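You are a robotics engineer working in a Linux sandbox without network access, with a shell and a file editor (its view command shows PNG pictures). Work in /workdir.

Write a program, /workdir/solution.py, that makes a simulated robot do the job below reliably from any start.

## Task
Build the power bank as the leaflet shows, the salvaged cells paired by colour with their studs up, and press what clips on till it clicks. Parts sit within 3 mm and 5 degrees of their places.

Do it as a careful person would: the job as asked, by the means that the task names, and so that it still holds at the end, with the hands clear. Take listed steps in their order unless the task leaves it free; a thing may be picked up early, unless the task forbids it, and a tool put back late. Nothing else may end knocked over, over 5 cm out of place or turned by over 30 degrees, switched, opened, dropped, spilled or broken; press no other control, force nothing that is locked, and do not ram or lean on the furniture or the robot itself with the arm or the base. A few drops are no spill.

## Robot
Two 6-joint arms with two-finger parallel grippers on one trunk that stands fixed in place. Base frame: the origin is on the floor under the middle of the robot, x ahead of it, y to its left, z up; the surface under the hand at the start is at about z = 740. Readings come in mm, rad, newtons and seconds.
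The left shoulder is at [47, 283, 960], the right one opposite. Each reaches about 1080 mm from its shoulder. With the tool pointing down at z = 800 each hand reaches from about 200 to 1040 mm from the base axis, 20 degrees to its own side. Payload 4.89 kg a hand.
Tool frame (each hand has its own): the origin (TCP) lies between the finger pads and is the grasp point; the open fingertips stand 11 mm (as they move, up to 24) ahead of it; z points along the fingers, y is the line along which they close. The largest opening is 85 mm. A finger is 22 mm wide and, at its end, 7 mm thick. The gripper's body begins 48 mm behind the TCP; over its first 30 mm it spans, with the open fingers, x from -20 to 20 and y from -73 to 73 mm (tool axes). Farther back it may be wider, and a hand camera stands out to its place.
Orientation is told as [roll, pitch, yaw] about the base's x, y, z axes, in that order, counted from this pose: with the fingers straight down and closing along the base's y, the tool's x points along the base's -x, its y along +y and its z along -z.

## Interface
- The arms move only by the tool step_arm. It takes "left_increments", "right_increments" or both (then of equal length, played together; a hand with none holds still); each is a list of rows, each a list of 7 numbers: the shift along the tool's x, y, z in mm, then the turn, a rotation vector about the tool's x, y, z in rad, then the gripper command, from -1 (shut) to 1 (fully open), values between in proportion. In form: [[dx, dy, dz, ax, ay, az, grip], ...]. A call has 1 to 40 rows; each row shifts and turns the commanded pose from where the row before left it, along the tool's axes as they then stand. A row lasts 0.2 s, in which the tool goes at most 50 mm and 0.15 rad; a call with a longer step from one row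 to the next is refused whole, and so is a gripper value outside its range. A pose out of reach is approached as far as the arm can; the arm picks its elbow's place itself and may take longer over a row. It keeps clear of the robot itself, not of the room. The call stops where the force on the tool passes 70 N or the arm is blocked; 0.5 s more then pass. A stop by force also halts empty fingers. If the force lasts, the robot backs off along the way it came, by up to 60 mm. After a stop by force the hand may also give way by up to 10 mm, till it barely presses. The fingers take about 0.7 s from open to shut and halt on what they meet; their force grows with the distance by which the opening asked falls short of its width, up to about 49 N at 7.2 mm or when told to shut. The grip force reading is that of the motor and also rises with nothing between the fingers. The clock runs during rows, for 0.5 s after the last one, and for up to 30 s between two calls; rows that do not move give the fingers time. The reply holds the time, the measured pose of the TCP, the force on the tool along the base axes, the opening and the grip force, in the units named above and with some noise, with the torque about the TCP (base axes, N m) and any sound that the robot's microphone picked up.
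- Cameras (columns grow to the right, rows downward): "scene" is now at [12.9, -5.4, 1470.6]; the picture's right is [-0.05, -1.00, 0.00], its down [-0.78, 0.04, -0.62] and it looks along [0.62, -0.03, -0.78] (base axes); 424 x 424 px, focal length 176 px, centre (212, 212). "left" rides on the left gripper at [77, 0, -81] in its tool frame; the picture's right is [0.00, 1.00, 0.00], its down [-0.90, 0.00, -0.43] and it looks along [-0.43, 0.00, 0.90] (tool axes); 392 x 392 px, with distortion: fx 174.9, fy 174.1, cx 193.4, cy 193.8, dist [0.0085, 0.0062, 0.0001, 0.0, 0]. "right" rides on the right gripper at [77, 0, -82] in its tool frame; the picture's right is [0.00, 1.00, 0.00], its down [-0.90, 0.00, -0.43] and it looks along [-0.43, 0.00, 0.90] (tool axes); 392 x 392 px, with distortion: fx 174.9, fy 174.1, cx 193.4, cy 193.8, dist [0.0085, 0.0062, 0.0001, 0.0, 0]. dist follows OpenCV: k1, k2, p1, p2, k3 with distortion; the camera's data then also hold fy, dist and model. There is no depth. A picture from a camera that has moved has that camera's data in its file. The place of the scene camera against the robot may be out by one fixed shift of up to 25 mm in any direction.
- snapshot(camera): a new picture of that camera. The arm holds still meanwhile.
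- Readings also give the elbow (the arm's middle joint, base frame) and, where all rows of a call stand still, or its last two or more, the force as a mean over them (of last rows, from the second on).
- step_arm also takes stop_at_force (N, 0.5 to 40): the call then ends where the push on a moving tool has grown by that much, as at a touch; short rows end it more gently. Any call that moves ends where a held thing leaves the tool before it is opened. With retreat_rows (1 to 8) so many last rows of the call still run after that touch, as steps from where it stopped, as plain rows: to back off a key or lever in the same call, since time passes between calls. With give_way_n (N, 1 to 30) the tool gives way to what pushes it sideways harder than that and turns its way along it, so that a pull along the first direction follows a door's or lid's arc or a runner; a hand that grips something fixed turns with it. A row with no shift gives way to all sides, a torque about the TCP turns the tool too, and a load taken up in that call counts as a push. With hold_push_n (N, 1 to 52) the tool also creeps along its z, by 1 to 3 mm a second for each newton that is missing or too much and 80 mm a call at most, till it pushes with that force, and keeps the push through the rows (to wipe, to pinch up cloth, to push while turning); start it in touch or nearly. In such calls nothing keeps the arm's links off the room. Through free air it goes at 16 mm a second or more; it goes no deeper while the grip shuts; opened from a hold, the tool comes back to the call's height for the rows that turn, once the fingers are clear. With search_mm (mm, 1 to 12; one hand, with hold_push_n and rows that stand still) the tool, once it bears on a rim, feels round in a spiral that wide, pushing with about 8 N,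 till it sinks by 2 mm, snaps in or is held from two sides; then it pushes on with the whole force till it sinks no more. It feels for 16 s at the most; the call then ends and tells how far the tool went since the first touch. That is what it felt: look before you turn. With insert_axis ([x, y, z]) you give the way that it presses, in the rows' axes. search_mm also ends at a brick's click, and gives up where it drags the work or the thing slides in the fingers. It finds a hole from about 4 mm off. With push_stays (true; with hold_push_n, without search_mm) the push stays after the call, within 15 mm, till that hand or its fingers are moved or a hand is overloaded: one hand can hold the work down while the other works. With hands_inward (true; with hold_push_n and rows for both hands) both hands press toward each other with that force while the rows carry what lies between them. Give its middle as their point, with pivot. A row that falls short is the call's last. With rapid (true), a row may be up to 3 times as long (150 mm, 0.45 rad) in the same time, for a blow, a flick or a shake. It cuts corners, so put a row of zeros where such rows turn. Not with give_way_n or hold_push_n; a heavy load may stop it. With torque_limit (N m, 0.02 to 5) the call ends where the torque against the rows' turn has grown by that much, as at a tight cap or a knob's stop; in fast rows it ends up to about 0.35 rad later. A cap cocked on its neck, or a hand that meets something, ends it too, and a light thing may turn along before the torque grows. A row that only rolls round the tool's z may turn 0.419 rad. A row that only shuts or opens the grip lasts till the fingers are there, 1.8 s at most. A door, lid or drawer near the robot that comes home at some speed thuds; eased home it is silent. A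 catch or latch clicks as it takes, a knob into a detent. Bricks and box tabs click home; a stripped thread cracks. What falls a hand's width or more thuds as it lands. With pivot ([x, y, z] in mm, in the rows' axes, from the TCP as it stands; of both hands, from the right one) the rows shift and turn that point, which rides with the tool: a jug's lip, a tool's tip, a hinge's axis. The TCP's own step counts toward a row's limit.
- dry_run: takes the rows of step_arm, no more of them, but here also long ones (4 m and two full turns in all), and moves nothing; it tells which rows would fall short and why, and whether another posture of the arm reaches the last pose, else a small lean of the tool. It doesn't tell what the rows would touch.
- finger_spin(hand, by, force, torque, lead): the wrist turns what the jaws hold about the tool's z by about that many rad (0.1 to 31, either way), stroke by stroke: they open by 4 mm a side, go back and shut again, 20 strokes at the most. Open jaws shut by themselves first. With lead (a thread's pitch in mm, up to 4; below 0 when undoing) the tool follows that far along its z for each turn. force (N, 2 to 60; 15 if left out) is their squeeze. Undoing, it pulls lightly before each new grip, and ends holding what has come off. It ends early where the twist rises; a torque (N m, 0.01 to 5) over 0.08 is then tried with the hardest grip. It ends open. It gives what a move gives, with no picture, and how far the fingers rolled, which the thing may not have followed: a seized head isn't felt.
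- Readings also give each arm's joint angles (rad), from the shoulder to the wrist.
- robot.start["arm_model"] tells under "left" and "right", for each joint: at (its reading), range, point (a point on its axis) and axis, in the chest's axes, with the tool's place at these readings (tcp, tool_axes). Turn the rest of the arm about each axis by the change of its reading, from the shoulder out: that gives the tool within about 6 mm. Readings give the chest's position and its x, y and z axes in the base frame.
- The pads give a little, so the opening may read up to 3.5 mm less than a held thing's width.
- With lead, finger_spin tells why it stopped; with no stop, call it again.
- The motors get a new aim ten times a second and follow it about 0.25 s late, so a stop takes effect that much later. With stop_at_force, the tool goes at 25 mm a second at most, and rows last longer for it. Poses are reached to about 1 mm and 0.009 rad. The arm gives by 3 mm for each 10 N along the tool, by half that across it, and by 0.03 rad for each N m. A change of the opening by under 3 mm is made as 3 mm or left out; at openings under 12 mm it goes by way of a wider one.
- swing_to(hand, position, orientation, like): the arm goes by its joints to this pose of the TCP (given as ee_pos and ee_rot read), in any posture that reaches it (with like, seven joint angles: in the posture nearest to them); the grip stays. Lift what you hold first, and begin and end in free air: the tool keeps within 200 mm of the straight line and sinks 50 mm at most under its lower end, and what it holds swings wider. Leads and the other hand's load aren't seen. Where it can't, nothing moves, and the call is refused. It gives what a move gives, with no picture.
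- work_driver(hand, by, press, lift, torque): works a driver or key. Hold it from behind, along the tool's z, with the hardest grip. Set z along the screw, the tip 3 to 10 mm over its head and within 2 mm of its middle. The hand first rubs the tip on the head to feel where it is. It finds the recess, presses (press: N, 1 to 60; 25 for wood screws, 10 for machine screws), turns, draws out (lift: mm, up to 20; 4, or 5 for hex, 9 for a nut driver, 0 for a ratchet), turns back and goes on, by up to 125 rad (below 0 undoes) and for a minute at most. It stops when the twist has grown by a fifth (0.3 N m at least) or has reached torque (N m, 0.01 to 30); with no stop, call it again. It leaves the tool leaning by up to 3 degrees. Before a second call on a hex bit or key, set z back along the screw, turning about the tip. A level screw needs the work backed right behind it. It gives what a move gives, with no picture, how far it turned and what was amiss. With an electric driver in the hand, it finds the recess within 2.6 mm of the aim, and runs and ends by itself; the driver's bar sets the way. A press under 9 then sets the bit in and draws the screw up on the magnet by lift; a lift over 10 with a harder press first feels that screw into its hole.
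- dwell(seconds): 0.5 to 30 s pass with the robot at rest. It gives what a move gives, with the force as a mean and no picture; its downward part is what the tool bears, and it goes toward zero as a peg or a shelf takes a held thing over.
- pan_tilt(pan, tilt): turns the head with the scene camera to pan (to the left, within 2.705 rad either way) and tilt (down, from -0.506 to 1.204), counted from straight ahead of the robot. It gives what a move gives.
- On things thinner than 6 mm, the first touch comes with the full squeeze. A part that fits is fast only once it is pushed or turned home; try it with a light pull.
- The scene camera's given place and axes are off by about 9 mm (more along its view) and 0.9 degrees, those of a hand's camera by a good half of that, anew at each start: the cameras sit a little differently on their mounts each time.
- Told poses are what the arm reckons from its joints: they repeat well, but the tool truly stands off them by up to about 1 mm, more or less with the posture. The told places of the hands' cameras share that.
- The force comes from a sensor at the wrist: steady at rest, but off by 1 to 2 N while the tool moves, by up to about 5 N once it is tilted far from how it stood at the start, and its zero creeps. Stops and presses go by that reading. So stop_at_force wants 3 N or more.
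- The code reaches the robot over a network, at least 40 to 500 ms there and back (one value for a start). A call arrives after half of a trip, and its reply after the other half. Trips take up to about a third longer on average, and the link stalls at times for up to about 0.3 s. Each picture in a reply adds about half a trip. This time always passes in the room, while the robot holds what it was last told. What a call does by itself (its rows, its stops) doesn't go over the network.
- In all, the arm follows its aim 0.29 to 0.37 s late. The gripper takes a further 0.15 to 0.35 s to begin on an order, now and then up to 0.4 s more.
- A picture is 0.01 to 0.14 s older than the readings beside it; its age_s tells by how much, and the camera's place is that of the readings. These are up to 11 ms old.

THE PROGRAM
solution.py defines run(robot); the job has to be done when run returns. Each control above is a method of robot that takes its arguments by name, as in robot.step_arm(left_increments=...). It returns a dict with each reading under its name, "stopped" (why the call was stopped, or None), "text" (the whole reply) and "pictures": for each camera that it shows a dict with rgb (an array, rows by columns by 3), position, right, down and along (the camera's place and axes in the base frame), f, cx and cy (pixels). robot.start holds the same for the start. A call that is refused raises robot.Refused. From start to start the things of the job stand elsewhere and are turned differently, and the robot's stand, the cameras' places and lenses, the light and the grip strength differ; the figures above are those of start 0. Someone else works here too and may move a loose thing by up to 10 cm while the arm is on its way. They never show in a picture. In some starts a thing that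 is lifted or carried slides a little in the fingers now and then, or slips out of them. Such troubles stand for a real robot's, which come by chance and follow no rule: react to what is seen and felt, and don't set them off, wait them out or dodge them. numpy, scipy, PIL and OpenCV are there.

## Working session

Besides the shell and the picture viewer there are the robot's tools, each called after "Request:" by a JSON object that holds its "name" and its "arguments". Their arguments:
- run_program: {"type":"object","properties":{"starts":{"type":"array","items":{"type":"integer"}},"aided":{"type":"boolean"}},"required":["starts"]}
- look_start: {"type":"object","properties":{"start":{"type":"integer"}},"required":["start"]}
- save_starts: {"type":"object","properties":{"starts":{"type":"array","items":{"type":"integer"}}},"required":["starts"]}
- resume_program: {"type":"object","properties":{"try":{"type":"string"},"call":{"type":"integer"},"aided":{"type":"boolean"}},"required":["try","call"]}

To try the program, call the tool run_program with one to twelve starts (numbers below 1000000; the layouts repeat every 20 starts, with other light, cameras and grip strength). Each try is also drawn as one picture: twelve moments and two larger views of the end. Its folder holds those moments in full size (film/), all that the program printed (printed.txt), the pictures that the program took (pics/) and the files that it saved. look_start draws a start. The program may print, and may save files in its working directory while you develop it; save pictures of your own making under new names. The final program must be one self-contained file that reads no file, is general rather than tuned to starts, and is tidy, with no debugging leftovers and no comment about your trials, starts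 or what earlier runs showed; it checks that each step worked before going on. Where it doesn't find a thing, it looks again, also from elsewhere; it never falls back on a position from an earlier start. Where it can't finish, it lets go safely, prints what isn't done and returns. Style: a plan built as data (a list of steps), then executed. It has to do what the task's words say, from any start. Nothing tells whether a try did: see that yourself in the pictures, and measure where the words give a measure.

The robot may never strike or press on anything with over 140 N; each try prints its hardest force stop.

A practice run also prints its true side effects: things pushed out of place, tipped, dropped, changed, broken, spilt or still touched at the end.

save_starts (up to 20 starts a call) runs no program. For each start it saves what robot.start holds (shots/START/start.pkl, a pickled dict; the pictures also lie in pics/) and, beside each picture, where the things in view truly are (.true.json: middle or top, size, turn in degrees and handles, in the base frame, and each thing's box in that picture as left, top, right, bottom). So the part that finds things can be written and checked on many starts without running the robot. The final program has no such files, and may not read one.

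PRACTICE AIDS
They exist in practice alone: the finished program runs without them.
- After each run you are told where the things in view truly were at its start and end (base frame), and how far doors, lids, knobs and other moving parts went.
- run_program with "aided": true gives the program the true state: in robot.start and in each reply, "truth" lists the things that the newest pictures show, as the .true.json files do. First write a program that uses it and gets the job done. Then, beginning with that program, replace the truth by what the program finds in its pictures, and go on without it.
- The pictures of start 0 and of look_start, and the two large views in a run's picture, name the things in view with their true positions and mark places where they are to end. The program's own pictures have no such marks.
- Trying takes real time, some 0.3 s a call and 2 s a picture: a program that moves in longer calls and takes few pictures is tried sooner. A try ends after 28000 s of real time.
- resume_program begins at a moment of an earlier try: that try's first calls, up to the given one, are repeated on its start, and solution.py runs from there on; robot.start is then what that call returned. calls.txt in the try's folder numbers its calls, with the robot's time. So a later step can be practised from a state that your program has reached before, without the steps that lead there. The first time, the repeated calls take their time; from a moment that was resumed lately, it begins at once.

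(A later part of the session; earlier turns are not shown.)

Request:
{"name": "run_program", "arguments": {"starts": [107,209,311,412,514,615,717,818,910,1001,1116,1213]}}

```text
start 107: the program ran to its end; ended at 910 s after 460 calls; force stops 0; side effects: none; picture: runs/030_start107/film.png
truly, at the start (base frame, mm): green round cell middle [593.0, 332.0, 778.0], turned -159.0 degrees; green round cell middle [653.0, 211.0, 778.0], turned 9.0 degrees; pink round cell middle [619.0, 370.0, 778.0], turned -90.0 degrees; pink round cell middle [595.0, 295.0, 778.0], turned 93.0 degrees; blue round cell middle [667.0, 339.0, 778.0], turned -147.0 degrees; blue round cell middle [614.0, 215.0, 778.0], turned -115.0 degrees; white contact plate middle [767.0, 383.0, 751.0], turned 52.0 degrees; blue power board middle [501.0, -45.0, 752.0], turned -144.0 degrees; red fuse link middle [535.0, 280.0, 750.0], turned 149.0 degrees; orange power bank cover middle [751.0, -49.0, 775.0], turned -106.0 degrees; charge display middle [571.0, -12.0, 750.0], turned -138.0 degrees; green power button middle [758.0, 313.0, 751.0], turned 142.0 degrees; white torch lens middle [559.0, -211.0, 753.0], turned 25.0 degrees; black carrying handle middle [668.0, -172.0, 752.0], turned 69.0 degrees; power bank base middle [649.0, 100.0, 757.0], turned -90.0 degrees; beige work board middle [759.0, 100.0, 747.0], turned -90.0 degrees
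truly, at the end (base frame, mm): orange power bank cover middle [652.0, 102.0, 798.0], turned -89.0 degrees; charge display middle [639.0, 136.0, 837.0], turned -89.0 degrees; green power button middle [639.0, 96.0, 837.0], turned 141.0 degrees; white torch lens middle [640.0, 62.0, 839.0], turned 22.0 degrees; black carrying handle middle [669.0, 103.0, 843.0], turned 90.0 degrees; black barrel plug middle [458.0, -456.0, 745.0], turned -90.0 degrees; blue slim plug middle [457.0, -520.0, 744.0], turned -90.0 degrees; black barrel plug middle [458.0, -404.0, 745.0], turned -90.0 degrees; blue wide plug middle [458.0, -572.0, 744.0], turned -90.0 degrees; black lead middle [352.0, -430.0, 742.0]; blue lead middle [352.0, -546.0, 742.0]; red slim plug middle [457.0, -636.0, 744.0], turned -90.0 degrees
The power bank is built.

start 209: the program ran to its end; ended at 1038 s after 516 calls; force stops 0; side effects: none; picture: runs/030_start209/film.png
truly, at the start (base frame, mm): green round cell middle [509.0, 215.0, 778.0], turned -90.0 degrees; green round cell middle [700.0, 196.0, 778.0], turned -150.0 degrees; pink round cell middle [532.0, 279.0, 778.0], turned -90.0 degrees; pink round cell middle [509.0, 160.0, 778.0], turned -90.0 degrees; blue round cell middle [710.0, 254.0, 778.0], turned -105.0 degrees; blue round cell middle [599.0, 100.0, 778.0], turned 78.0 degrees; white contact plate middle [693.0, 323.0, 751.0], turned -180.0 degrees; blue power board middle [460.0, -286.0, 755.0], turned -124.0 degrees; red fuse link middle [442.0, 164.0, 748.0], turned -146.0 degrees; orange power bank cover middle [685.0, -298.0, 775.0], turned 53.0 degrees; charge display middle [553.0, -266.0, 750.0], turned 66.0 degrees; green power button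 middle [694.0, 126.0, 751.0], turned -9.0 degrees; white torch lens middle [628.0, -162.0, 753.0], turned -159.0 degrees; black carrying handle middle [687.0, -204.0, 752.0], turned -4.0 degrees; power bank base middle [599.0, 0.0, 757.0], turned -90.0 degrees; leaflet middle [868.0, 0.0, 879.0], turned -90.0 degrees
truly, at the end (base frame, mm): orange power bank cover middle [603.0, 0.0, 798.0], turned -90.0 degrees; black carrying handle middle [620.0, 0.0, 843.0], turned 90.0 degrees; black barrel plug middle [408.0, -504.0, 745.0], turned -90.0 degrees; black barrel plug middle [408.0, -556.0, 745.0], turned -90.0 degrees; blue slim plug middle [407.0, -620.0, 744.0], turned -90.0 degrees; black lead middle [302.0, -530.0, 742.0]; blue wide plug middle [408.0, -672.0, 744.0], turned -90.0 degrees; blue lead middle [302.0, -646.0, 742.0]; red slim plug middle [407.0, -736.0, 744.0], turned -90.0 degrees
fuse: the fingers did not close on the fuse
fuse: the fuse is not between the fingers
The power bank is built.

start 311: the program ran to its end; ended at 1044 s after 558 calls; force stops 0; side effects: none; picture: runs/030_start311/film.png
truly, at the start (base frame, mm): green round cell middle [509.0, 215.0, 778.0], turned -90.0 degrees; green round cell middle [683.0, 89.0, 778.0], turned 55.0 degrees; pink round cell middle [617.0, 259.0, 778.0], turned 37.0 degrees; pink round cell middle [523.0, 124.0, 778.0], turned -79.0 degrees; blue round cell middle [665.0, 221.0, 778.0], turned 3.0 degrees; blue round cell middle [609.0, 120.0, 778.0], turned -176.0 degrees; white contact plate middle [705.0, -46.0, 751.0], turned 171.0 degrees; blue power board middle [459.0, -128.0, 752.0], turned 162.0 degrees; red fuse link middle [485.0, 271.0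, 750.0], turned -165.0 degrees; orange power bank cover middle [736.0, -262.0, 775.0], turned -178.0 degrees; charge display middle [694.0, -126.0, 750.0], turned 17.0 degrees; green power button middle [660.0, 290.0, 751.0], turned -84.0 degrees; white torch lens middle [457.0, -58.0, 753.0], turned 33.0 degrees; black carrying handle middle [458.0, -227.0, 752.0], turned -156.0 degrees; leaflet middle [868.0, 0.0, 879.0], turned -90.0 degrees; power bank base middle [599.0, 0.0, 757.0], turned -90.0 degrees
truly, at the end (base frame, mm): orange power bank cover middle [602.0, 2.0, 798.0], turned -90.0 degrees; charge display middle [588.0, 36.0, 837.0], turned -89.0 degrees; green power button middle [589.0, -4.0, 837.0], turned -83.0 degrees; white torch lens middle [589.0, -38.0, 839.0], turned 37.0 degrees; black carrying handle middle [619.0, 3.0, 843.0], turned 90.0 degrees; black barrel plug middle [408.0, -504.0, 745.0], turned -90.0 degrees; black barrel plug middle [408.0, -556.0, 745.0], turned -90.0 degrees; blue slim plug middle [407.0, -620.0, 744.0], turned -90.0 degrees; black lead middle [302.0, -530.0, 742.0]; blue wide plug middle [408.0, -672.0, 744.0], turned -90.0 degrees; blue lead middle [303.0, -646.0, 742.0]; red slim plug middle [407.0, -736.0, 744.0], turned -90.0 degrees
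board: the board slipped out of the fingers
The power bank is built.

start 412: the program ran to its end; ended at 860 s after 415 calls; force stops 0; side effects: none; picture: runs/030_start412/film.png
truly, at the start (base frame, mm): green round cell middle [583.0, 336.0, 778.0], turned -117.0 degrees; green round cell middle [641.0, 224.0, 778.0], turned 21.0 degrees; pink round cell middle [601.0, 387.0, 778.0], turned -10.0 degrees; pink round cell middle [559.0, 260.0, 778.0], turned -90.0 degrees; blue round cell middle [683.0, 344.0, 778.0], turned 150.0 degrees; blue round cell middle [598.0, 225.0, 778.0], turned 79.0 degrees; white contact plate middle [750.0, 248.0, 751.0], turned -25.0 degrees; blue power board middle [598.0, -194.0, 755.0], turned -78.0 degrees; red fuse link middle [514.0, 169.0, 750.0], turned -11.0 degrees; orange power bank cover middle [753.0, -209.0, 775.0], turned -87.0 degrees; charge display middle [746.0, 29.0, 750.0], turned -130.0 degrees; green power button middle [764.0, 147.0, 751.0], turned -175.0 degrees; white torch lens middle [528.0, -156.0, 753.0], turned -90.0 degrees; black carrying handle middle [581.0, -110.0, 752.0], turned -5.0 degrees; power bank base middle [649.0, 100.0, 757.0], turned -90.0 degrees; black barrel plug middle [458.0, -404.0, 745.0], turned -90.0 degrees
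truly, at the end (base frame, mm): orange power bank cover middle [652.0, 102.0, 798.0], turned -90.0 degrees; charge display middle [639.0, 136.0, 837.0], turned -90.0 degrees; green power button middle [639.0, 96.0, 837.0], turned -178.0 degrees; white torch lens middle [639.0, 62.0, 839.0], turned -65.0 degrees; black carrying handle middle [669.0, 102.0, 843.0], turned 90.0 degrees; black barrel plug middle [458.0, -456.0, 745.0], turned -90.0 degrees; blue slim plug middle [457.0, -520.0, 744.0], turned -90.0 degrees; black barrel plug middle [458.0, -404.0, 745.0], turned -90.0 degrees; blue wide plug middle [458.0, -572.0, 744.0], turned -90.0 degrees; black lead middle [352.0, -430.0, 742.0]; blue lead middle [352.0, -546.0, 742.0]; red slim plug middle [457.0, -636.0, 744.0], turned -90.0 degrees
The power bank is built.

start 514: the program ran to its end; ended at 808 s after 439 calls; force stops 0; side effects: none; picture: runs/030_start514/film.png
truly, at the start (base frame, mm): green round cell middle [509.0, 315.0, 778.0], turned -90.0 degrees; green round cell middle [716.0, 182.0, 778.0], turned -79.0 degrees; pink round cell middle [569.0, 370.0, 778.0], turned -90.0 degrees; pink round cell middle [552.0, 210.0, 778.0], turned -48.0 degrees; blue round cell middle [638.0, 281.0, 778.0], turned -109.0 degrees; blue round cell middle [605.0, 198.0, 778.0], turned 63.0 degrees; white contact plate middle [704.0, 245.0, 751.0], turned 93.0 degrees; blue power board middle [442.0, 13.0, 753.0], turned 176.0 degrees; red fuse link middle [466.0, 200.0, 750.0], turned 147.0 degrees; orange power bank cover middle [647.0, -72.0, 775.0], turned -176.0 degrees; charge display middle [718.0, 35.0, 750.0], turned -165.0 degrees; green power button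 middle [509.0, 204.0, 751.0], turned -142.0 degrees; white torch lens middle [573.0, -198.0, 753.0], turned -4.0 degrees; black carrying handle middle [479.0, -183.0, 752.0], turned -125.0 degrees; power bank base middle [599.0, 100.0, 757.0], turned -90.0 degrees; black barrel plug middle [408.0, -404.0, 745.0], turned -90.0 degrees
truly, at the end (base frame, mm): orange power bank cover middle [602.0, 102.0, 798.0], turned -90.0 degrees; charge display middle [589.0, 136.0, 837.0], turned -90.0 degrees; green power button middle [589.0, 96.0, 837.0], turned -146.0 degrees; white torch lens middle [589.0, 62.0, 839.0], turned 27.0 degrees; black carrying handle middle [619.0, 102.0, 843.0], turned 90.0 degrees; black barrel plug middle [408.0, -456.0, 745.0], turned -90.0 degrees; blue slim plug middle [407.0, -520.0, 744.0], turned -90.0 degrees; black barrel plug middle [408.0, -404.0, 745.0], turned -90.0 degrees; blue wide plug middle [408.0, -572.0, 744.0], turned -90.0 degrees; black lead middle [302.0, -430.0, 742.0]; blue lead middle [302.0, -546.0, 742.0]; red slim plug middle [407.0, -636.0, 744.0], turned -90.0 degrees
The power bank is built.

start 615: the program ran to its end; ended at 859 s after 453 calls; force stops 0; side effects: none; picture: runs/030_start615/film.png
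truly, at the start (base frame, mm): green round cell middle [546.0, 162.0, 778.0], turned -100.0 degrees; green round cell middle [618.0, 74.0, 778.0], turned 96.0 degrees; pink round cell middle [569.0, 220.0, 778.0], turned -90.0 degrees; pink round cell middle [509.0, 110.0, 778.0], turned -90.0 degrees; blue round cell middle [593.0, 174.0, 778.0], turned 12.0 degrees; blue round cell middle [569.0, 110.0, 778.0], turned -90.0 degrees; white contact plate middle [473.0, 271.0, 751.0], turned -88.0 degrees; blue power board middle [478.0, -270.0, 755.0], turned -180.0 degrees; red fuse link middle [391.0, 127.0, 744.0], turned 82.0 degrees; orange power bank cover middle [728.0, -353.0, 775.0], turned 179.0 degrees; charge display middle [532.0, -156.0, 750.0], turned -17.0 degrees; green power button middle [716.0, 53.0, 751.0], turned -37.0 degrees; white torch lens middle [698.0, -147.0, 753.0], turned -43.0 degrees; black carrying handle middle [541.0, -343.0, 752.0], turned 30.0 degrees; power bank base middle [599.0, -50.0, 757.0], turned -90.0 degrees; beige work board middle [709.0, -50.0, 747.0], turned -90.0 degrees
truly, at the end (base frame, mm): orange power bank cover middle [601.0, -50.0, 798.0], turned -90.0 degrees; charge display middle [588.0, -16.0, 837.0], turned -90.0 degrees; green power button middle [588.0, -56.0, 837.0], turned -34.0 degrees; white torch lens middle [588.0, -90.0, 839.0], turned -16.0 degrees; black carrying handle middle [618.0, -50.0, 843.0], turned 90.0 degrees; black barrel plug middle [408.0, -554.0, 745.0], turned -90.0 degrees; black barrel plug middle [408.0, -606.0, 745.0], turned -90.0 degrees; black lead middle [302.0, -580.0, 742.0]; blue slim plug middle [407.0, -670.0, 744.0], turned -90.0 degrees; blue wide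 plug middle [408.0, -722.0, 744.0], turned -90.0 degrees; blue lead middle [303.0, -696.0, 742.0]; red slim plug middle [407.0, -786.0, 744.0], turned -90.0 degrees
cover: the cover slipped out of the fingers
The power bank is built.

start 717: the program ran to its end; ended at 1144 s after 503 calls; force stops 0; side effects: none; picture: runs/030_start717/film.png
truly, at the start (base frame, mm): green round cell middle [559.0, 265.0, 778.0], turned -90.0 degrees; green round cell middle [703.0, 189.0, 778.0], turned -128.0 degrees; pink round cell middle [597.0, 325.0, 778.0], turned -136.0 degrees; pink round cell middle [559.0, 210.0, 778.0], turned -90.0 degrees; blue round cell middle [672.0, 305.0, 778.0], turned -141.0 degrees; blue round cell middle [654.0, 181.0, 778.0], turned 25.0 degrees; white contact plate middle [766.0, 145.0, 751.0], turned 92.0 degrees; blue power board middle [687.0, -245.0, 755.0], turned 178.0 degrees; red fuse link middle [503.0, 297.0, 750.0], turned -63.0 degrees; orange power bank cover middle [800.0, -244.0, 775.0], turned 27.0 degrees; charge display middle [571.0, -214.0, 750.0], turned -55.0 degrees; green power button middle [579.0, 137.0, 751.0], turned -115.0 degrees; white torch lens middle [781.0, 23.0, 753.0], turned -76.0 degrees; black carrying handle middle [682.0, -134.0, 752.0], turned -94.0 degrees; power bank base middle [649.0, 50.0, 757.0], turned -90.0 degrees; beige work board middle [759.0, 50.0, 747.0], turned -90.0 degrees
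truly, at the end (base frame, mm): orange power bank cover middle [651.0, 49.0, 798.0], turned -90.0 degrees; charge display middle [638.0, 83.0, 837.0], turned -89.0 degrees; green power button middle [638.0, 43.0, 837.0], turned -118.0 degrees; white torch lens middle [639.0, 9.0, 839.0], turned -78.0 degrees; black carrying handle middle [668.0, 49.0, 843.0], turned 90.0 degrees; black barrel plug middle [458.0, -454.0, 745.0], turned -90.0 degrees; black barrel plug middle [458.0, -506.0, 745.0], turned -90.0 degrees; black lead middle [352.0, -480.0, 742.0]; blue slim plug middle [457.0, -570.0, 744.0], turned -90.0 degrees; blue lead middle [352.0, -596.0, 742.0]; blue wide plug middle [458.0, -622.0, 744.0], turned -90.0 degrees; red slim plug middle [457.0, -686.0, 744.0], turned -90.0 degrees
cover: the cover is not held as it should be
The power bank is built.

start 818: the program ran to its end; ended at 844 s after 438 calls; force stops 0; side effects: none; picture: runs/030_start818/film.png
truly, at the start (base frame, mm): green round cell middle [562.0, 269.0, 778.0], turned 78.0 degrees; green round cell middle [688.0, 106.0, 778.0], turned -14.0 degrees; pink round cell middle [629.0, 331.0, 778.0], turned -139.0 degrees; pink round cell middle [579.0, 175.0, 778.0], turned 148.0 degrees; blue round cell middle [654.0, 230.0, 778.0], turned 105.0 degrees; blue round cell middle [614.0, 198.0, 778.0], turned -86.0 degrees; white contact plate middle [755.0, 314.0, 751.0], turned 10.0 degrees; blue power board middle [733.0, -76.0, 755.0], turned -60.0 degrees; red fuse link middle [508.0, 205.0, 750.0], turned 5.0 degrees; orange power bank cover middle [769.0, -276.0, 775.0], turned 157.0 degrees; charge display middle [507.0, -272.0, 750.0],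 turned 59.0 degrees; green power button middle [434.0, -22.0, 745.0], turned -138.0 degrees; white torch lens middle [710.0, -124.0, 753.0], turned -154.0 degrees; black carrying handle middle [624.0, -252.0, 752.0], turned 79.0 degrees; power bank base middle [649.0, 0.0, 757.0], turned -90.0 degrees; beige work board middle [759.0, 0.0, 747.0], turned -90.0 degrees
truly, at the end (base frame, mm): orange power bank cover middle [652.0, 0.0, 798.0], turned -90.0 degrees; charge display middle [639.0, 34.0, 837.0], turned -90.0 degrees; green power button middle [639.0, -6.0, 837.0], turned -141.0 degrees; white torch lens middle [639.0, -40.0, 839.0], turned -120.0 degrees; black carrying handle middle [669.0, 0.0, 843.0], turned 90.0 degrees; black barrel plug middle [458.0, -504.0, 745.0], turned -90.0 degrees; black barrel plug middle [458.0, -556.0, 745.0], turned -90.0 degrees; black lead middle [352.0, -530.0, 742.0]; blue slim plug middle [457.0, -620.0, 744.0], turned -90.0 degrees; blue lead middle [352.0, -646.0, 742.0]; blue wide plug middle [458.0, -672.0, 744.0], turned -90.0 degrees; red slim plug middle [457.0, -736.0, 744.0], turned -90.0 degrees
The power bank is built.

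start 910: the program ran to its end; ended at 942 s after 462 calls; force stops 0; side effects: none; picture: runs/030_start910/film.png
truly, at the start (base frame, mm): green round cell middle [609.0, 315.0, 778.0], turned -90.0 degrees; green round cell middle [762.0, 274.0, 778.0], turned -115.0 degrees; pink round cell middle [666.0, 473.0, 749.0], turned 179.0 degrees; pink round cell middle [645.0, 295.0, 778.0], turned -128.0 degrees; blue round cell middle [729.0, 315.0, 778.0], turned -90.0 degrees; blue round cell middle [705.0, 224.0, 778.0], turned -164.0 degrees; white contact plate middle [738.0, 400.0, 751.0], turned -47.0 degrees; blue power board middle [782.0, -157.0, 755.0], turned 147.0 degrees; red fuse link middle [540.0, 268.0, 747.0], turned -99.0 degrees; orange power bank cover middle [621.0, -204.0, 775.0], turned 15.0 degrees; charge display middle [645.0, -125.0, 750.0], turned -123.0 degrees; green power button middle [780.0, 134.0, 751.0], turned -16.0 degrees; white torch lens middle [679.0, -72.0, 753.0], turned 65.0 degrees; black carrying handle middle [864.0, -169.0, 752.0], turned -45.0 degrees; black barrel plug middle [508.0, -404.0, 745.0], turned -90.0 degrees; power bank base middle [699.0, 100.0, 757.0], turned -90.0 degrees
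truly, at the end (base frame, mm): orange power bank cover middle [702.0, 101.0, 798.0], turned -90.0 degrees; charge display middle [689.0, 135.0, 837.0], turned -90.0 degrees; green power button middle [689.0, 95.0, 837.0], turned -12.0 degrees; white torch lens middle [689.0, 61.0, 839.0], turned 63.0 degrees; black carrying handle middle [719.0, 101.0, 843.0], turned 90.0 degrees; black lead middle [402.0, -430.0, 742.0]; black barrel plug middle [508.0, -456.0, 745.0], turned -90.0 degrees; blue lead middle [402.0, -546.0, 742.0]; blue slim plug middle [507.0, -520.0, 744.0], turned -90.0 degrees; black barrel plug middle [508.0, -404.0, 745.0], turned -90.0 degrees; blue wide plug middle [508.0, -572.0, 744.0], turned -90.0 degrees; red slim plug middle [507.0, -636.0, 744.0], turned -90.0 degrees
The power bank is built.

start 1001: the program ran to its end; ended at 1099 s after 568 calls; force stops 0; side effects: none; picture: runs/030_start1001/film.png
truly, at the start (base frame, mm): green round cell middle [544.0, 206.0, 778.0], turned 23.0 degrees; green round cell middle [619.0, 180.0, 778.0], turned 109.0 degrees; pink round cell middle [593.0, 277.0, 778.0], turned -101.0 degrees; pink round cell middle [509.0, 160.0, 778.0], turned -90.0 degrees; blue round cell middle [649.0, 239.0, 778.0], turned -13.0 degrees; blue round cell middle [582.0, 141.0, 778.0], turned -54.0 degrees; white contact plate middle [717.0, 231.0, 751.0], turned 113.0 degrees; blue power board middle [482.0, -283.0, 755.0], turned 76.0 degrees; red fuse link middle [445.0, 289.0, 748.0], turned 107.0 degrees; orange power bank cover middle [711.0, -139.0, 775.0], turned -92.0 degrees; charge display middle [555.0, -109.0, 750.0], turned 142.0 degrees; black carrying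 handle middle [642.0, -264.0, 752.0], turned 102.0 degrees; leaflet middle [868.0, 0.0, 879.0], turned -90.0 degrees; power bank base middle [599.0, 0.0, 757.0], turned -90.0 degrees; beige work board middle [709.0, 0.0, 747.0], turned -90.0 degrees
truly, at the end (base frame, mm): orange power bank cover middle [601.0, 1.0, 798.0], turned -89.0 degrees; charge display middle [587.0, 35.0, 837.0], turned -89.0 degrees; green power button middle [588.0, -5.0, 837.0], turned -118.0 degrees; white torch lens middle [588.0, -39.0, 839.0], turned -35.0 degrees; black carrying handle middle [618.0, 2.0, 843.0], turned 90.0 degrees; black barrel plug middle [408.0, -504.0, 745.0], turned -90.0 degrees; black barrel plug middle [408.0, -556.0, 745.0], turned -90.0 degrees; blue slim plug middle [407.0, -620.0, 744.0], turned -90.0 degrees; black lead middle [302.0, -530.0, 742.0]; blue wide plug middle [408.0, -672.0, 744.0], turned -90.0 degrees; blue lead middle [303.0, -646.0, 742.0]; red slim plug middle [407.0, -736.0, 744.0], turned -90.0 degrees
pink cell: the pink cell slipped out of the fingers
cover: the cover is not held as it should be
The power bank is built.

start 1116: the program ran to its end; ended at 893 s after 477 calls; force stops 0; side effects: none; picture: runs/030_start1116/film.png
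truly, at the start (base frame, mm): green round cell middle [509.0, 165.0, 778.0], turned -90.0 degrees; green round cell middle [695.0, 69.0, 778.0], turned 36.0 degrees; pink round cell middle [552.0, 248.0, 778.0], turned 3.0 degrees; pink round cell middle [529.0, 65.0, 778.0], turned -122.0 degrees; blue round cell middle [611.0, 151.0, 778.0], turned -124.0 degrees; blue round cell middle [569.0, 110.0, 778.0], turned -90.0 degrees; white contact plate middle [699.0, 228.0, 751.0], turned 66.0 degrees; blue power board middle [513.0, -328.0, 755.0], turned 21.0 degrees; red fuse link middle [466.0, 175.0, 750.0], turned -70.0 degrees; orange power bank cover middle [705.0, -343.0, 775.0], turned 155.0 degrees; charge display middle [610.0, -148.0, 750.0], turned 86.0 degrees; green power button middle [730.0, -23.0, 751.0], turned -118.0 degrees; white torch lens middle [444.0, -197.0, 751.0], turned 179.0 degrees; black carrying handle middle [701.0, -184.0, 752.0], turned -81.0 degrees; power bank base middle [599.0, -50.0, 757.0], turned -90.0 degrees; beige work board middle [709.0, -50.0, 747.0], turned -90.0 degrees
truly, at the end (base frame, mm): orange power bank cover middle [602.0, -51.0, 798.0], turned -89.0 degrees; charge display middle [588.0, -17.0, 837.0], turned -89.0 degrees; green power button middle [589.0, -57.0, 837.0], turned -143.0 degrees; white torch lens middle [589.0, -91.0, 839.0], turned 177.0 degrees; black carrying handle middle [619.0, -51.0, 843.0], turned 90.0 degrees; black barrel plug middle [408.0, -554.0, 745.0], turned -90.0 degrees; black barrel plug middle [408.0, -606.0, 745.0], turned -90.0 degrees; black lead middle [302.0, -580.0, 742.0]; blue slim plug middle [407.0, -670.0, 744.0], turned -90.0 degrees; blue wide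 plug middle [408.0, -722.0, 744.0], turned -90.0 degrees; blue lead middle [302.0, -696.0, 742.0]; red slim plug middle [407.0, -786.0, 744.0], turned -90.0 degrees
board: the board is not between the fingers
The power bank is built.

start 1213: the program ran to its end; ended at 862 s after 489 calls; force stops 0; side effects: none; picture: runs/030_start1213/film.png
truly, at the start (base frame, mm): green round cell middle [509.0, 215.0, 778.0], turned -90.0 degrees; green round cell middle [703.0, 119.0, 778.0], turned 159.0 degrees; pink round cell middle [557.0, 296.0, 778.0], turned 12.0 degrees; pink round cell middle [509.0, 160.0, 778.0], turned -90.0 degrees; blue round cell middle [603.0, 217.0, 778.0], turned -169.0 degrees; blue round cell middle [535.0, 91.0, 778.0], turned 95.0 degrees; white contact plate middle [630.0, 309.0, 751.0], turned 174.0 degrees; blue power board middle [435.0, -89.0, 752.0], turned -180.0 degrees; red fuse link middle [470.0, 7.0, 750.0], turned 69.0 degrees; orange power bank cover middle [596.0, -126.0, 775.0], turned -163.0 degrees; charge display middle [496.0, -99.0, 750.0], turned -87.0 degrees; green power button middle [677.0, 47.0, 751.0], turned 51.0 degrees; white torch lens middle [555.0, -302.0, 753.0], turned 103.0 degrees; black carrying handle middle [590.0, -237.0, 752.0], turned -19.0 degrees; power bank base middle [599.0, 0.0, 757.0], turned -90.0 degrees; beige work board middle [709.0, 0.0, 747.0], turned -90.0 degrees
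truly, at the end (base frame, mm): orange power bank cover middle [602.0, 0.0, 798.0], turned -88.0 degrees; charge display middle [588.0, 33.0, 837.0], turned -88.0 degrees; green power button middle [589.0, -7.0, 837.0], turned 21.0 degrees; white torch lens middle [590.0, -41.0, 839.0], turned 132.0 degrees; black carrying handle middle [619.0, 0.0, 843.0], turned 91.0 degrees; black barrel plug middle [408.0, -504.0, 745.0], turned -90.0 degrees; black barrel plug middle [408.0, -556.0, 745.0], turned -90.0 degrees; blue slim plug middle [407.0, -620.0, 744.0], turned -90.0 degrees; black lead middle [302.0, -530.0, 742.0]; blue wide plug middle [408.0, -672.0, 744.0], turned -90.0 degrees; blue lead middle [302.0, -646.0, 742.0]; red slim plug middle [407.0, -736.0, 744.0], turned -90.0 degrees
The power bank is built.
```

```bash
cd /workdir; ls runs | tail -20; ls runs/030_start209 runs/030_start209/pics | head -120; cat runs/030_start209/printed.txt; cat mont.py
```

```text
028_start45
028_start46
028_start48
028_start50
028_start53
028_start56
028_start59
029_start12
030_start1001
030_start107
030_start1116
030_start1213
030_start209
030_start311
030_start412
030_start514
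030_start615
030_start717
030_start818
030_start910
runs/030_start209:
calls.txt
film
film.png
pics
printed.txt
solution.py

runs/030_start209/pics:
000_left.json
000_left.png
000_right.json
000_right.png
000_scene.json
000_scene.png
003_left.json
003_left.png
006_left.json
006_left.png
010_right.json
010_right.png
012_right.json
012_right.png
015_right.json
015_right.png
017_right.json
017_right.png
020_right.json
020_right.png
022_right.json
022_right.png
025_right.json
025_right.png
027_right.json
027_right.png
031_left.json
031_left.png
034_left.json
034_left.png
036_left.json
036_left.png
039_left.json
039_left.png
041_left.json
041_left.png
044_left.json
044_left.png
047_left.json
047_left.png
049_left.json
049_left.png
052_left.json
052_left.png
054_left.json
054_left.png
057_left.json
057_left.png
060_left.json
060_left.png
064_left.json
064_left.png
069_left.json
069_left.png
080_left.json
080_left.png
083_left.json
083_left.png
085_left.json
085_left.png
088_left.json
088_left.png
091_left.json
091_left.png
096_left.json
096_left.png
110_left.json
110_left.png
113_left.json
113_left.png
115_left.json
115_left.png
117_left.json
117_left.png
125_left.json
125_left.png
130_left.json
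130_left.png
141_left.json
141_left.png
144_left.json
144_left.png
146_left.json
146_left.png
148_left.json
148_left.png
152_left.json
152_left.png
156_left.json
156_left.png
168_left.json
168_left.png
171_left.json
171_left.png
173_left.json
173_left.png
175_left.json
175_left.png
178_left.json
178_left.png
183_left.json
183_left.png
196_left.json
196_left.png
198_left.json
198_left.png
200_left.json
200_left.png
203_left.json
203_left.png
206_left.json
fuse: the fingers did not close on the fuse
fuse: the fuse is not between the fingers
The power bank is built.
import sys,cv2,numpy as np
# mont.py out cols scale rot files...
out,cols,s,rot=sys.argv[1],int(sys.argv[2]),float(sys.argv[3]),sys.argv[4]
crop=None
fs=sys.argv[5:]
if fs[0].startswith('c='): crop=list(map(int,fs[0][2:].split(','))); fs=fs[1:]
ims=[]
for f in fs:
    im=cv2.imread(f)
    if crop: im=im[crop[1]:crop[3],crop[0]:crop[2]]
    if rot=='r': im=im[::-1,::-1]
    im=cv2.resize(im,None,fx=s,fy=s,interpolation=cv2.INTER_CUBIC if s>1 else cv2.INTER_AREA)
    cv2.putText(im,f.split('/')[-1][:-4],(2,12),0,0.45,(0,255,255),1)
    ims.append(im)
h=max(i.shape[0] for i in ims);w=max(i.shape[1] for i in ims)
rows=(len(ims)+cols-1)//cols
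M=np.zeros((rows*h,cols*w,3),np.uint8)
for k,i in enumerate(ims): M[k//cols*h:k//cols*h+i.shape[0],k%cols*w:k%cols*w+i.shape[1]]=i
cv2.imwrite(out,M)
```

```bash
cd /workdir; wc -l solution.py; for d in runs/030_start*; do echo "== $d"; cat $d/printed.txt; done
```

```text
1753 solution.py
== runs/030_start1001
pink cell: the pink cell slipped out of the fingers
cover: the cover is not held as it should be
The power bank is built.
== runs/030_start107
The power bank is built.
== runs/030_start1116
board: the board is not between the fingers
The power bank is built.
== runs/030_start1213
The power bank is built.
== runs/030_start209
fuse: the fingers did not close on the fuse
fuse: the fuse is not between the fingers
The power bank is built.
== runs/030_start311
board: the board slipped out of the fingers
The power bank is built.
== runs/030_start412
The power bank is built.
== runs/030_start514
The power bank is built.
== runs/030_start615
cover: the cover slipped out of the fingers
The power bank is built.
== runs/030_start717
cover: the cover is not held as it should be
The power bank is built.
== runs/030_start818
The power bank is built.
== runs/030_start910
The power bank is built.
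```

```bash
cd /workdir; cmp solution.py runs/030_start209/solution.py && echo same; ls runs/030_start209/film; ls runs/030_start209/pics/*.png | tail -12; tail -30 runs/030_start209/calls.txt
```

```text
same
00_0s.png
01_39s.png
02_86s.png
03_127s.png
04_183s.png
05_261s.png
06_328s.png
07_456s.png
08_632s.png
09_786s.png
10_922s.png
11_1038s.png
runs/030_start209/pics/509_right.png
runs/030_start209/pics/514_right.png
runs/030_start209/pics/524_right.png
runs/030_start209/pics/526_right.png
runs/030_start209/pics/528_right.png
runs/030_start209/pics/530_right.png
runs/030_start209/pics/539_left.png
runs/030_start209/pics/544_right.png
runs/030_start209/pics/546_right.png
runs/030_start209/pics/558_right.png
runs/030_start209/pics/568_right.png
runs/030_start209/pics/570_right.png
487 975.1 s step_arm
488 978.0 s step_arm
489 981.3 s step_arm
490 981.5 s snapshot
491 986.5 s step_arm
492 986.6 s snapshot
493 990.1 s step_arm
494 991.3 s step_arm
495 992.6 s step_arm
496 993.9 s step_arm
497 995.2 s step_arm
498 998.7 s step_arm
499 1000.7 s step_arm
500 1002.8 s step_arm
501 1004.9 s step_arm
502 1008.0 s step_arm
503 1012.3 s step_arm
504 1012.5 s snapshot
505 1014.0 s step_arm
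506 1015.9 s step_arm
507 1017.5 s step_arm
508 1019.5 s step_arm
509 1022.5 s step_arm
510 1024.2 s step_arm
511 1025.8 s step_arm
512 1028.6 s step_arm
513 1028.8 s snapshot
514 1033.5 s step_arm
515 1033.6 s snapshot
516 1037.8 s step_arm
```

View /workdir/runs/030_start209/film.png

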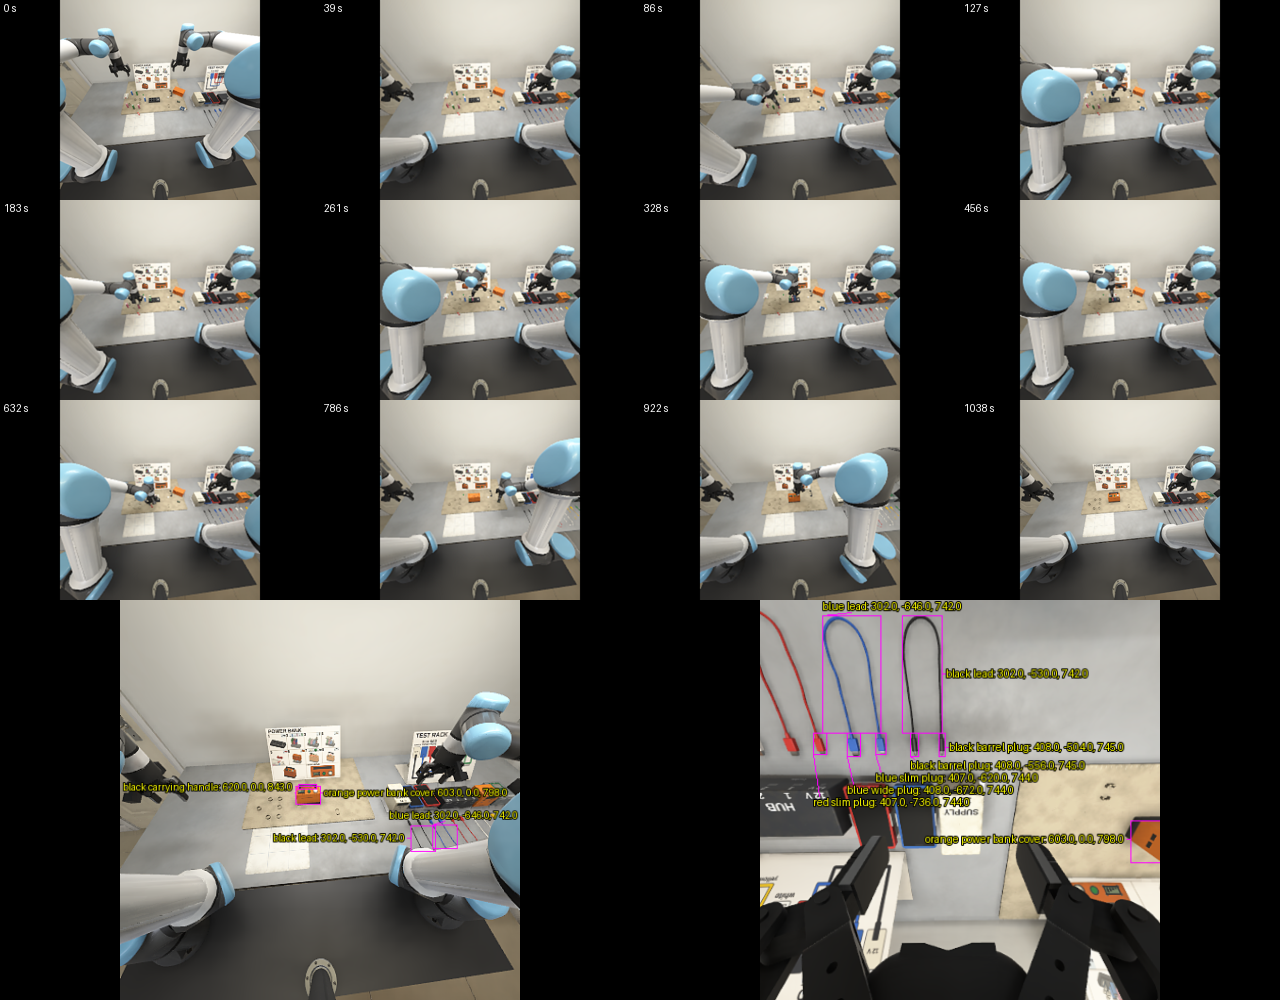

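```bash
cd /workdir; fs=""; for s in 107 209 311 412 514 615 717 818 910 1001 1116 1213; do f=$(ls runs/030_start$s/pics/*.png | grep -v scene | sort | tail -1); echo $s $f; fs="$fs $f"; done; python3 mont.py /tmp/end030.png 4 1.0 r $fs; sed -n '/^def run/,$p' solution.py; grep -n "^def \|^class \|^    def " solution.py | tail -60
```

```text
107 runs/030_start107/pics/511_left.png
209 runs/030_start209/pics/570_right.png
311 runs/030_start311/pics/612_left.png
412 runs/030_start412/pics/466_left.png
514 runs/030_start514/pics/488_left.png
615 runs/030_start615/pics/503_left.png
717 runs/030_start717/pics/558_left.png
818 runs/030_start818/pics/489_left.png
910 runs/030_start910/pics/514_left.png
1001 runs/030_start1001/pics/624_left.png
1116 runs/030_start1116/pics/528_left.png
1213 runs/030_start1213/pics/540_left.png
def run(robot):
    builder = Builder(robot)
    for stage in (builder.build, builder.free_hands, *[partial(builder.park, hand) for hand in builder.hands]):
        try:
            stage()
        except (Trouble, robot.Refused) as trouble:
            print(trouble)
    left = [step.name for step in builder.to_do]
    print('Not done: ' + ', '.join(left) if left else 'The power bank is built.')
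1048:    def floor(self):
1051:    def room(self, bodies, obstacles, within):
1054:    def is_free(self, hand, T, margin):
1058:    def travel(self, hand, goal, opening=WIDEST):
1081:    def park(self, hand):
1086:    def snapshot(self, hand):
1091:    def look(self, hand, T):
1095:    def viewpoints(self, hand, target, things, used=(), distance=185):
1110:    def views_of(self, hand, target, things, used=(), distance=185):
1117:    def overview(self, round_):
1126:    def balance(self, views):
1134:    def measure_tint(self, views):
1143:    def candidates(self, kind, views, area):
1155:    def find_base(self):
1167:    def calibrate(self, rough):
1188:    def missing(self, kind):
1192:    def take_stock(self, views, round_):
1203:    def ground_of(self, body):
1208:    def examine(self, part):
1232:    def survey(self, views=(), first_round=0):
1244:    def search_work(self, kind):
1255:    def find(self, kind):
1271:    def locate_work(self, hand):
1308:def between_pads(part, T):
1316:def uppermost(body):
1322:def levelled(body):
1328:def improvised(part, pitches):
1346:def meetings(giver, toward):
1348:    def frame(a, b):
1357:class Builder(Bench):
1360:    def __init__(self, robot):
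1366:    def clicked(self):
1372:    def clearance(self, hand, T, opening, obstacles, back=(0, 8, 16, 30, 45)):
1378:    def picks(self, part, grasps_, steepest=8, others=None):
1395:    def placings(self, step, hand, held, width):
1405:    def can_fit(self, step, hand, grasp):
1408:    def passes(self, step, giver, held, width):
1425:    def leads_home(self, step, hand, grasp):
1431:    def free_spots(self, near, radius):
1439:    def layings(self, hand, held, width, rotation):
1451:    def close_on(self, hand, part, grasp):
1463:    def let_go(self, hand, spare, back):
1469:    def pick(self, part, views, hand, grasp, opening):
1489:    def set_down(self, hand, rotation=None):
1503:    def shift_aside(self, part, views, may_clear=True):
1516:    def pass_on(self, step, giver):
1549:    def fetch(self, step):
1577:    def seat_of(self, step):
1580:    def press(self, hand, presses=PRESSES):
1589:    def line_up(self, step, hand, located=False):
1609:    def lower(self, step, hand, T):
1621:    def insert(self, step, hand):
1640:    def push_home(self, step, hand):
1655:    def sits(self, step, hand):
1669:    def finish(self, step, hand, push, must_click):
1687:    def secure(self, hand):
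1698:    def fit(self, step):
1710:    def free_hands(self):
1727:    def build(self):
1745:def run(robot):
```

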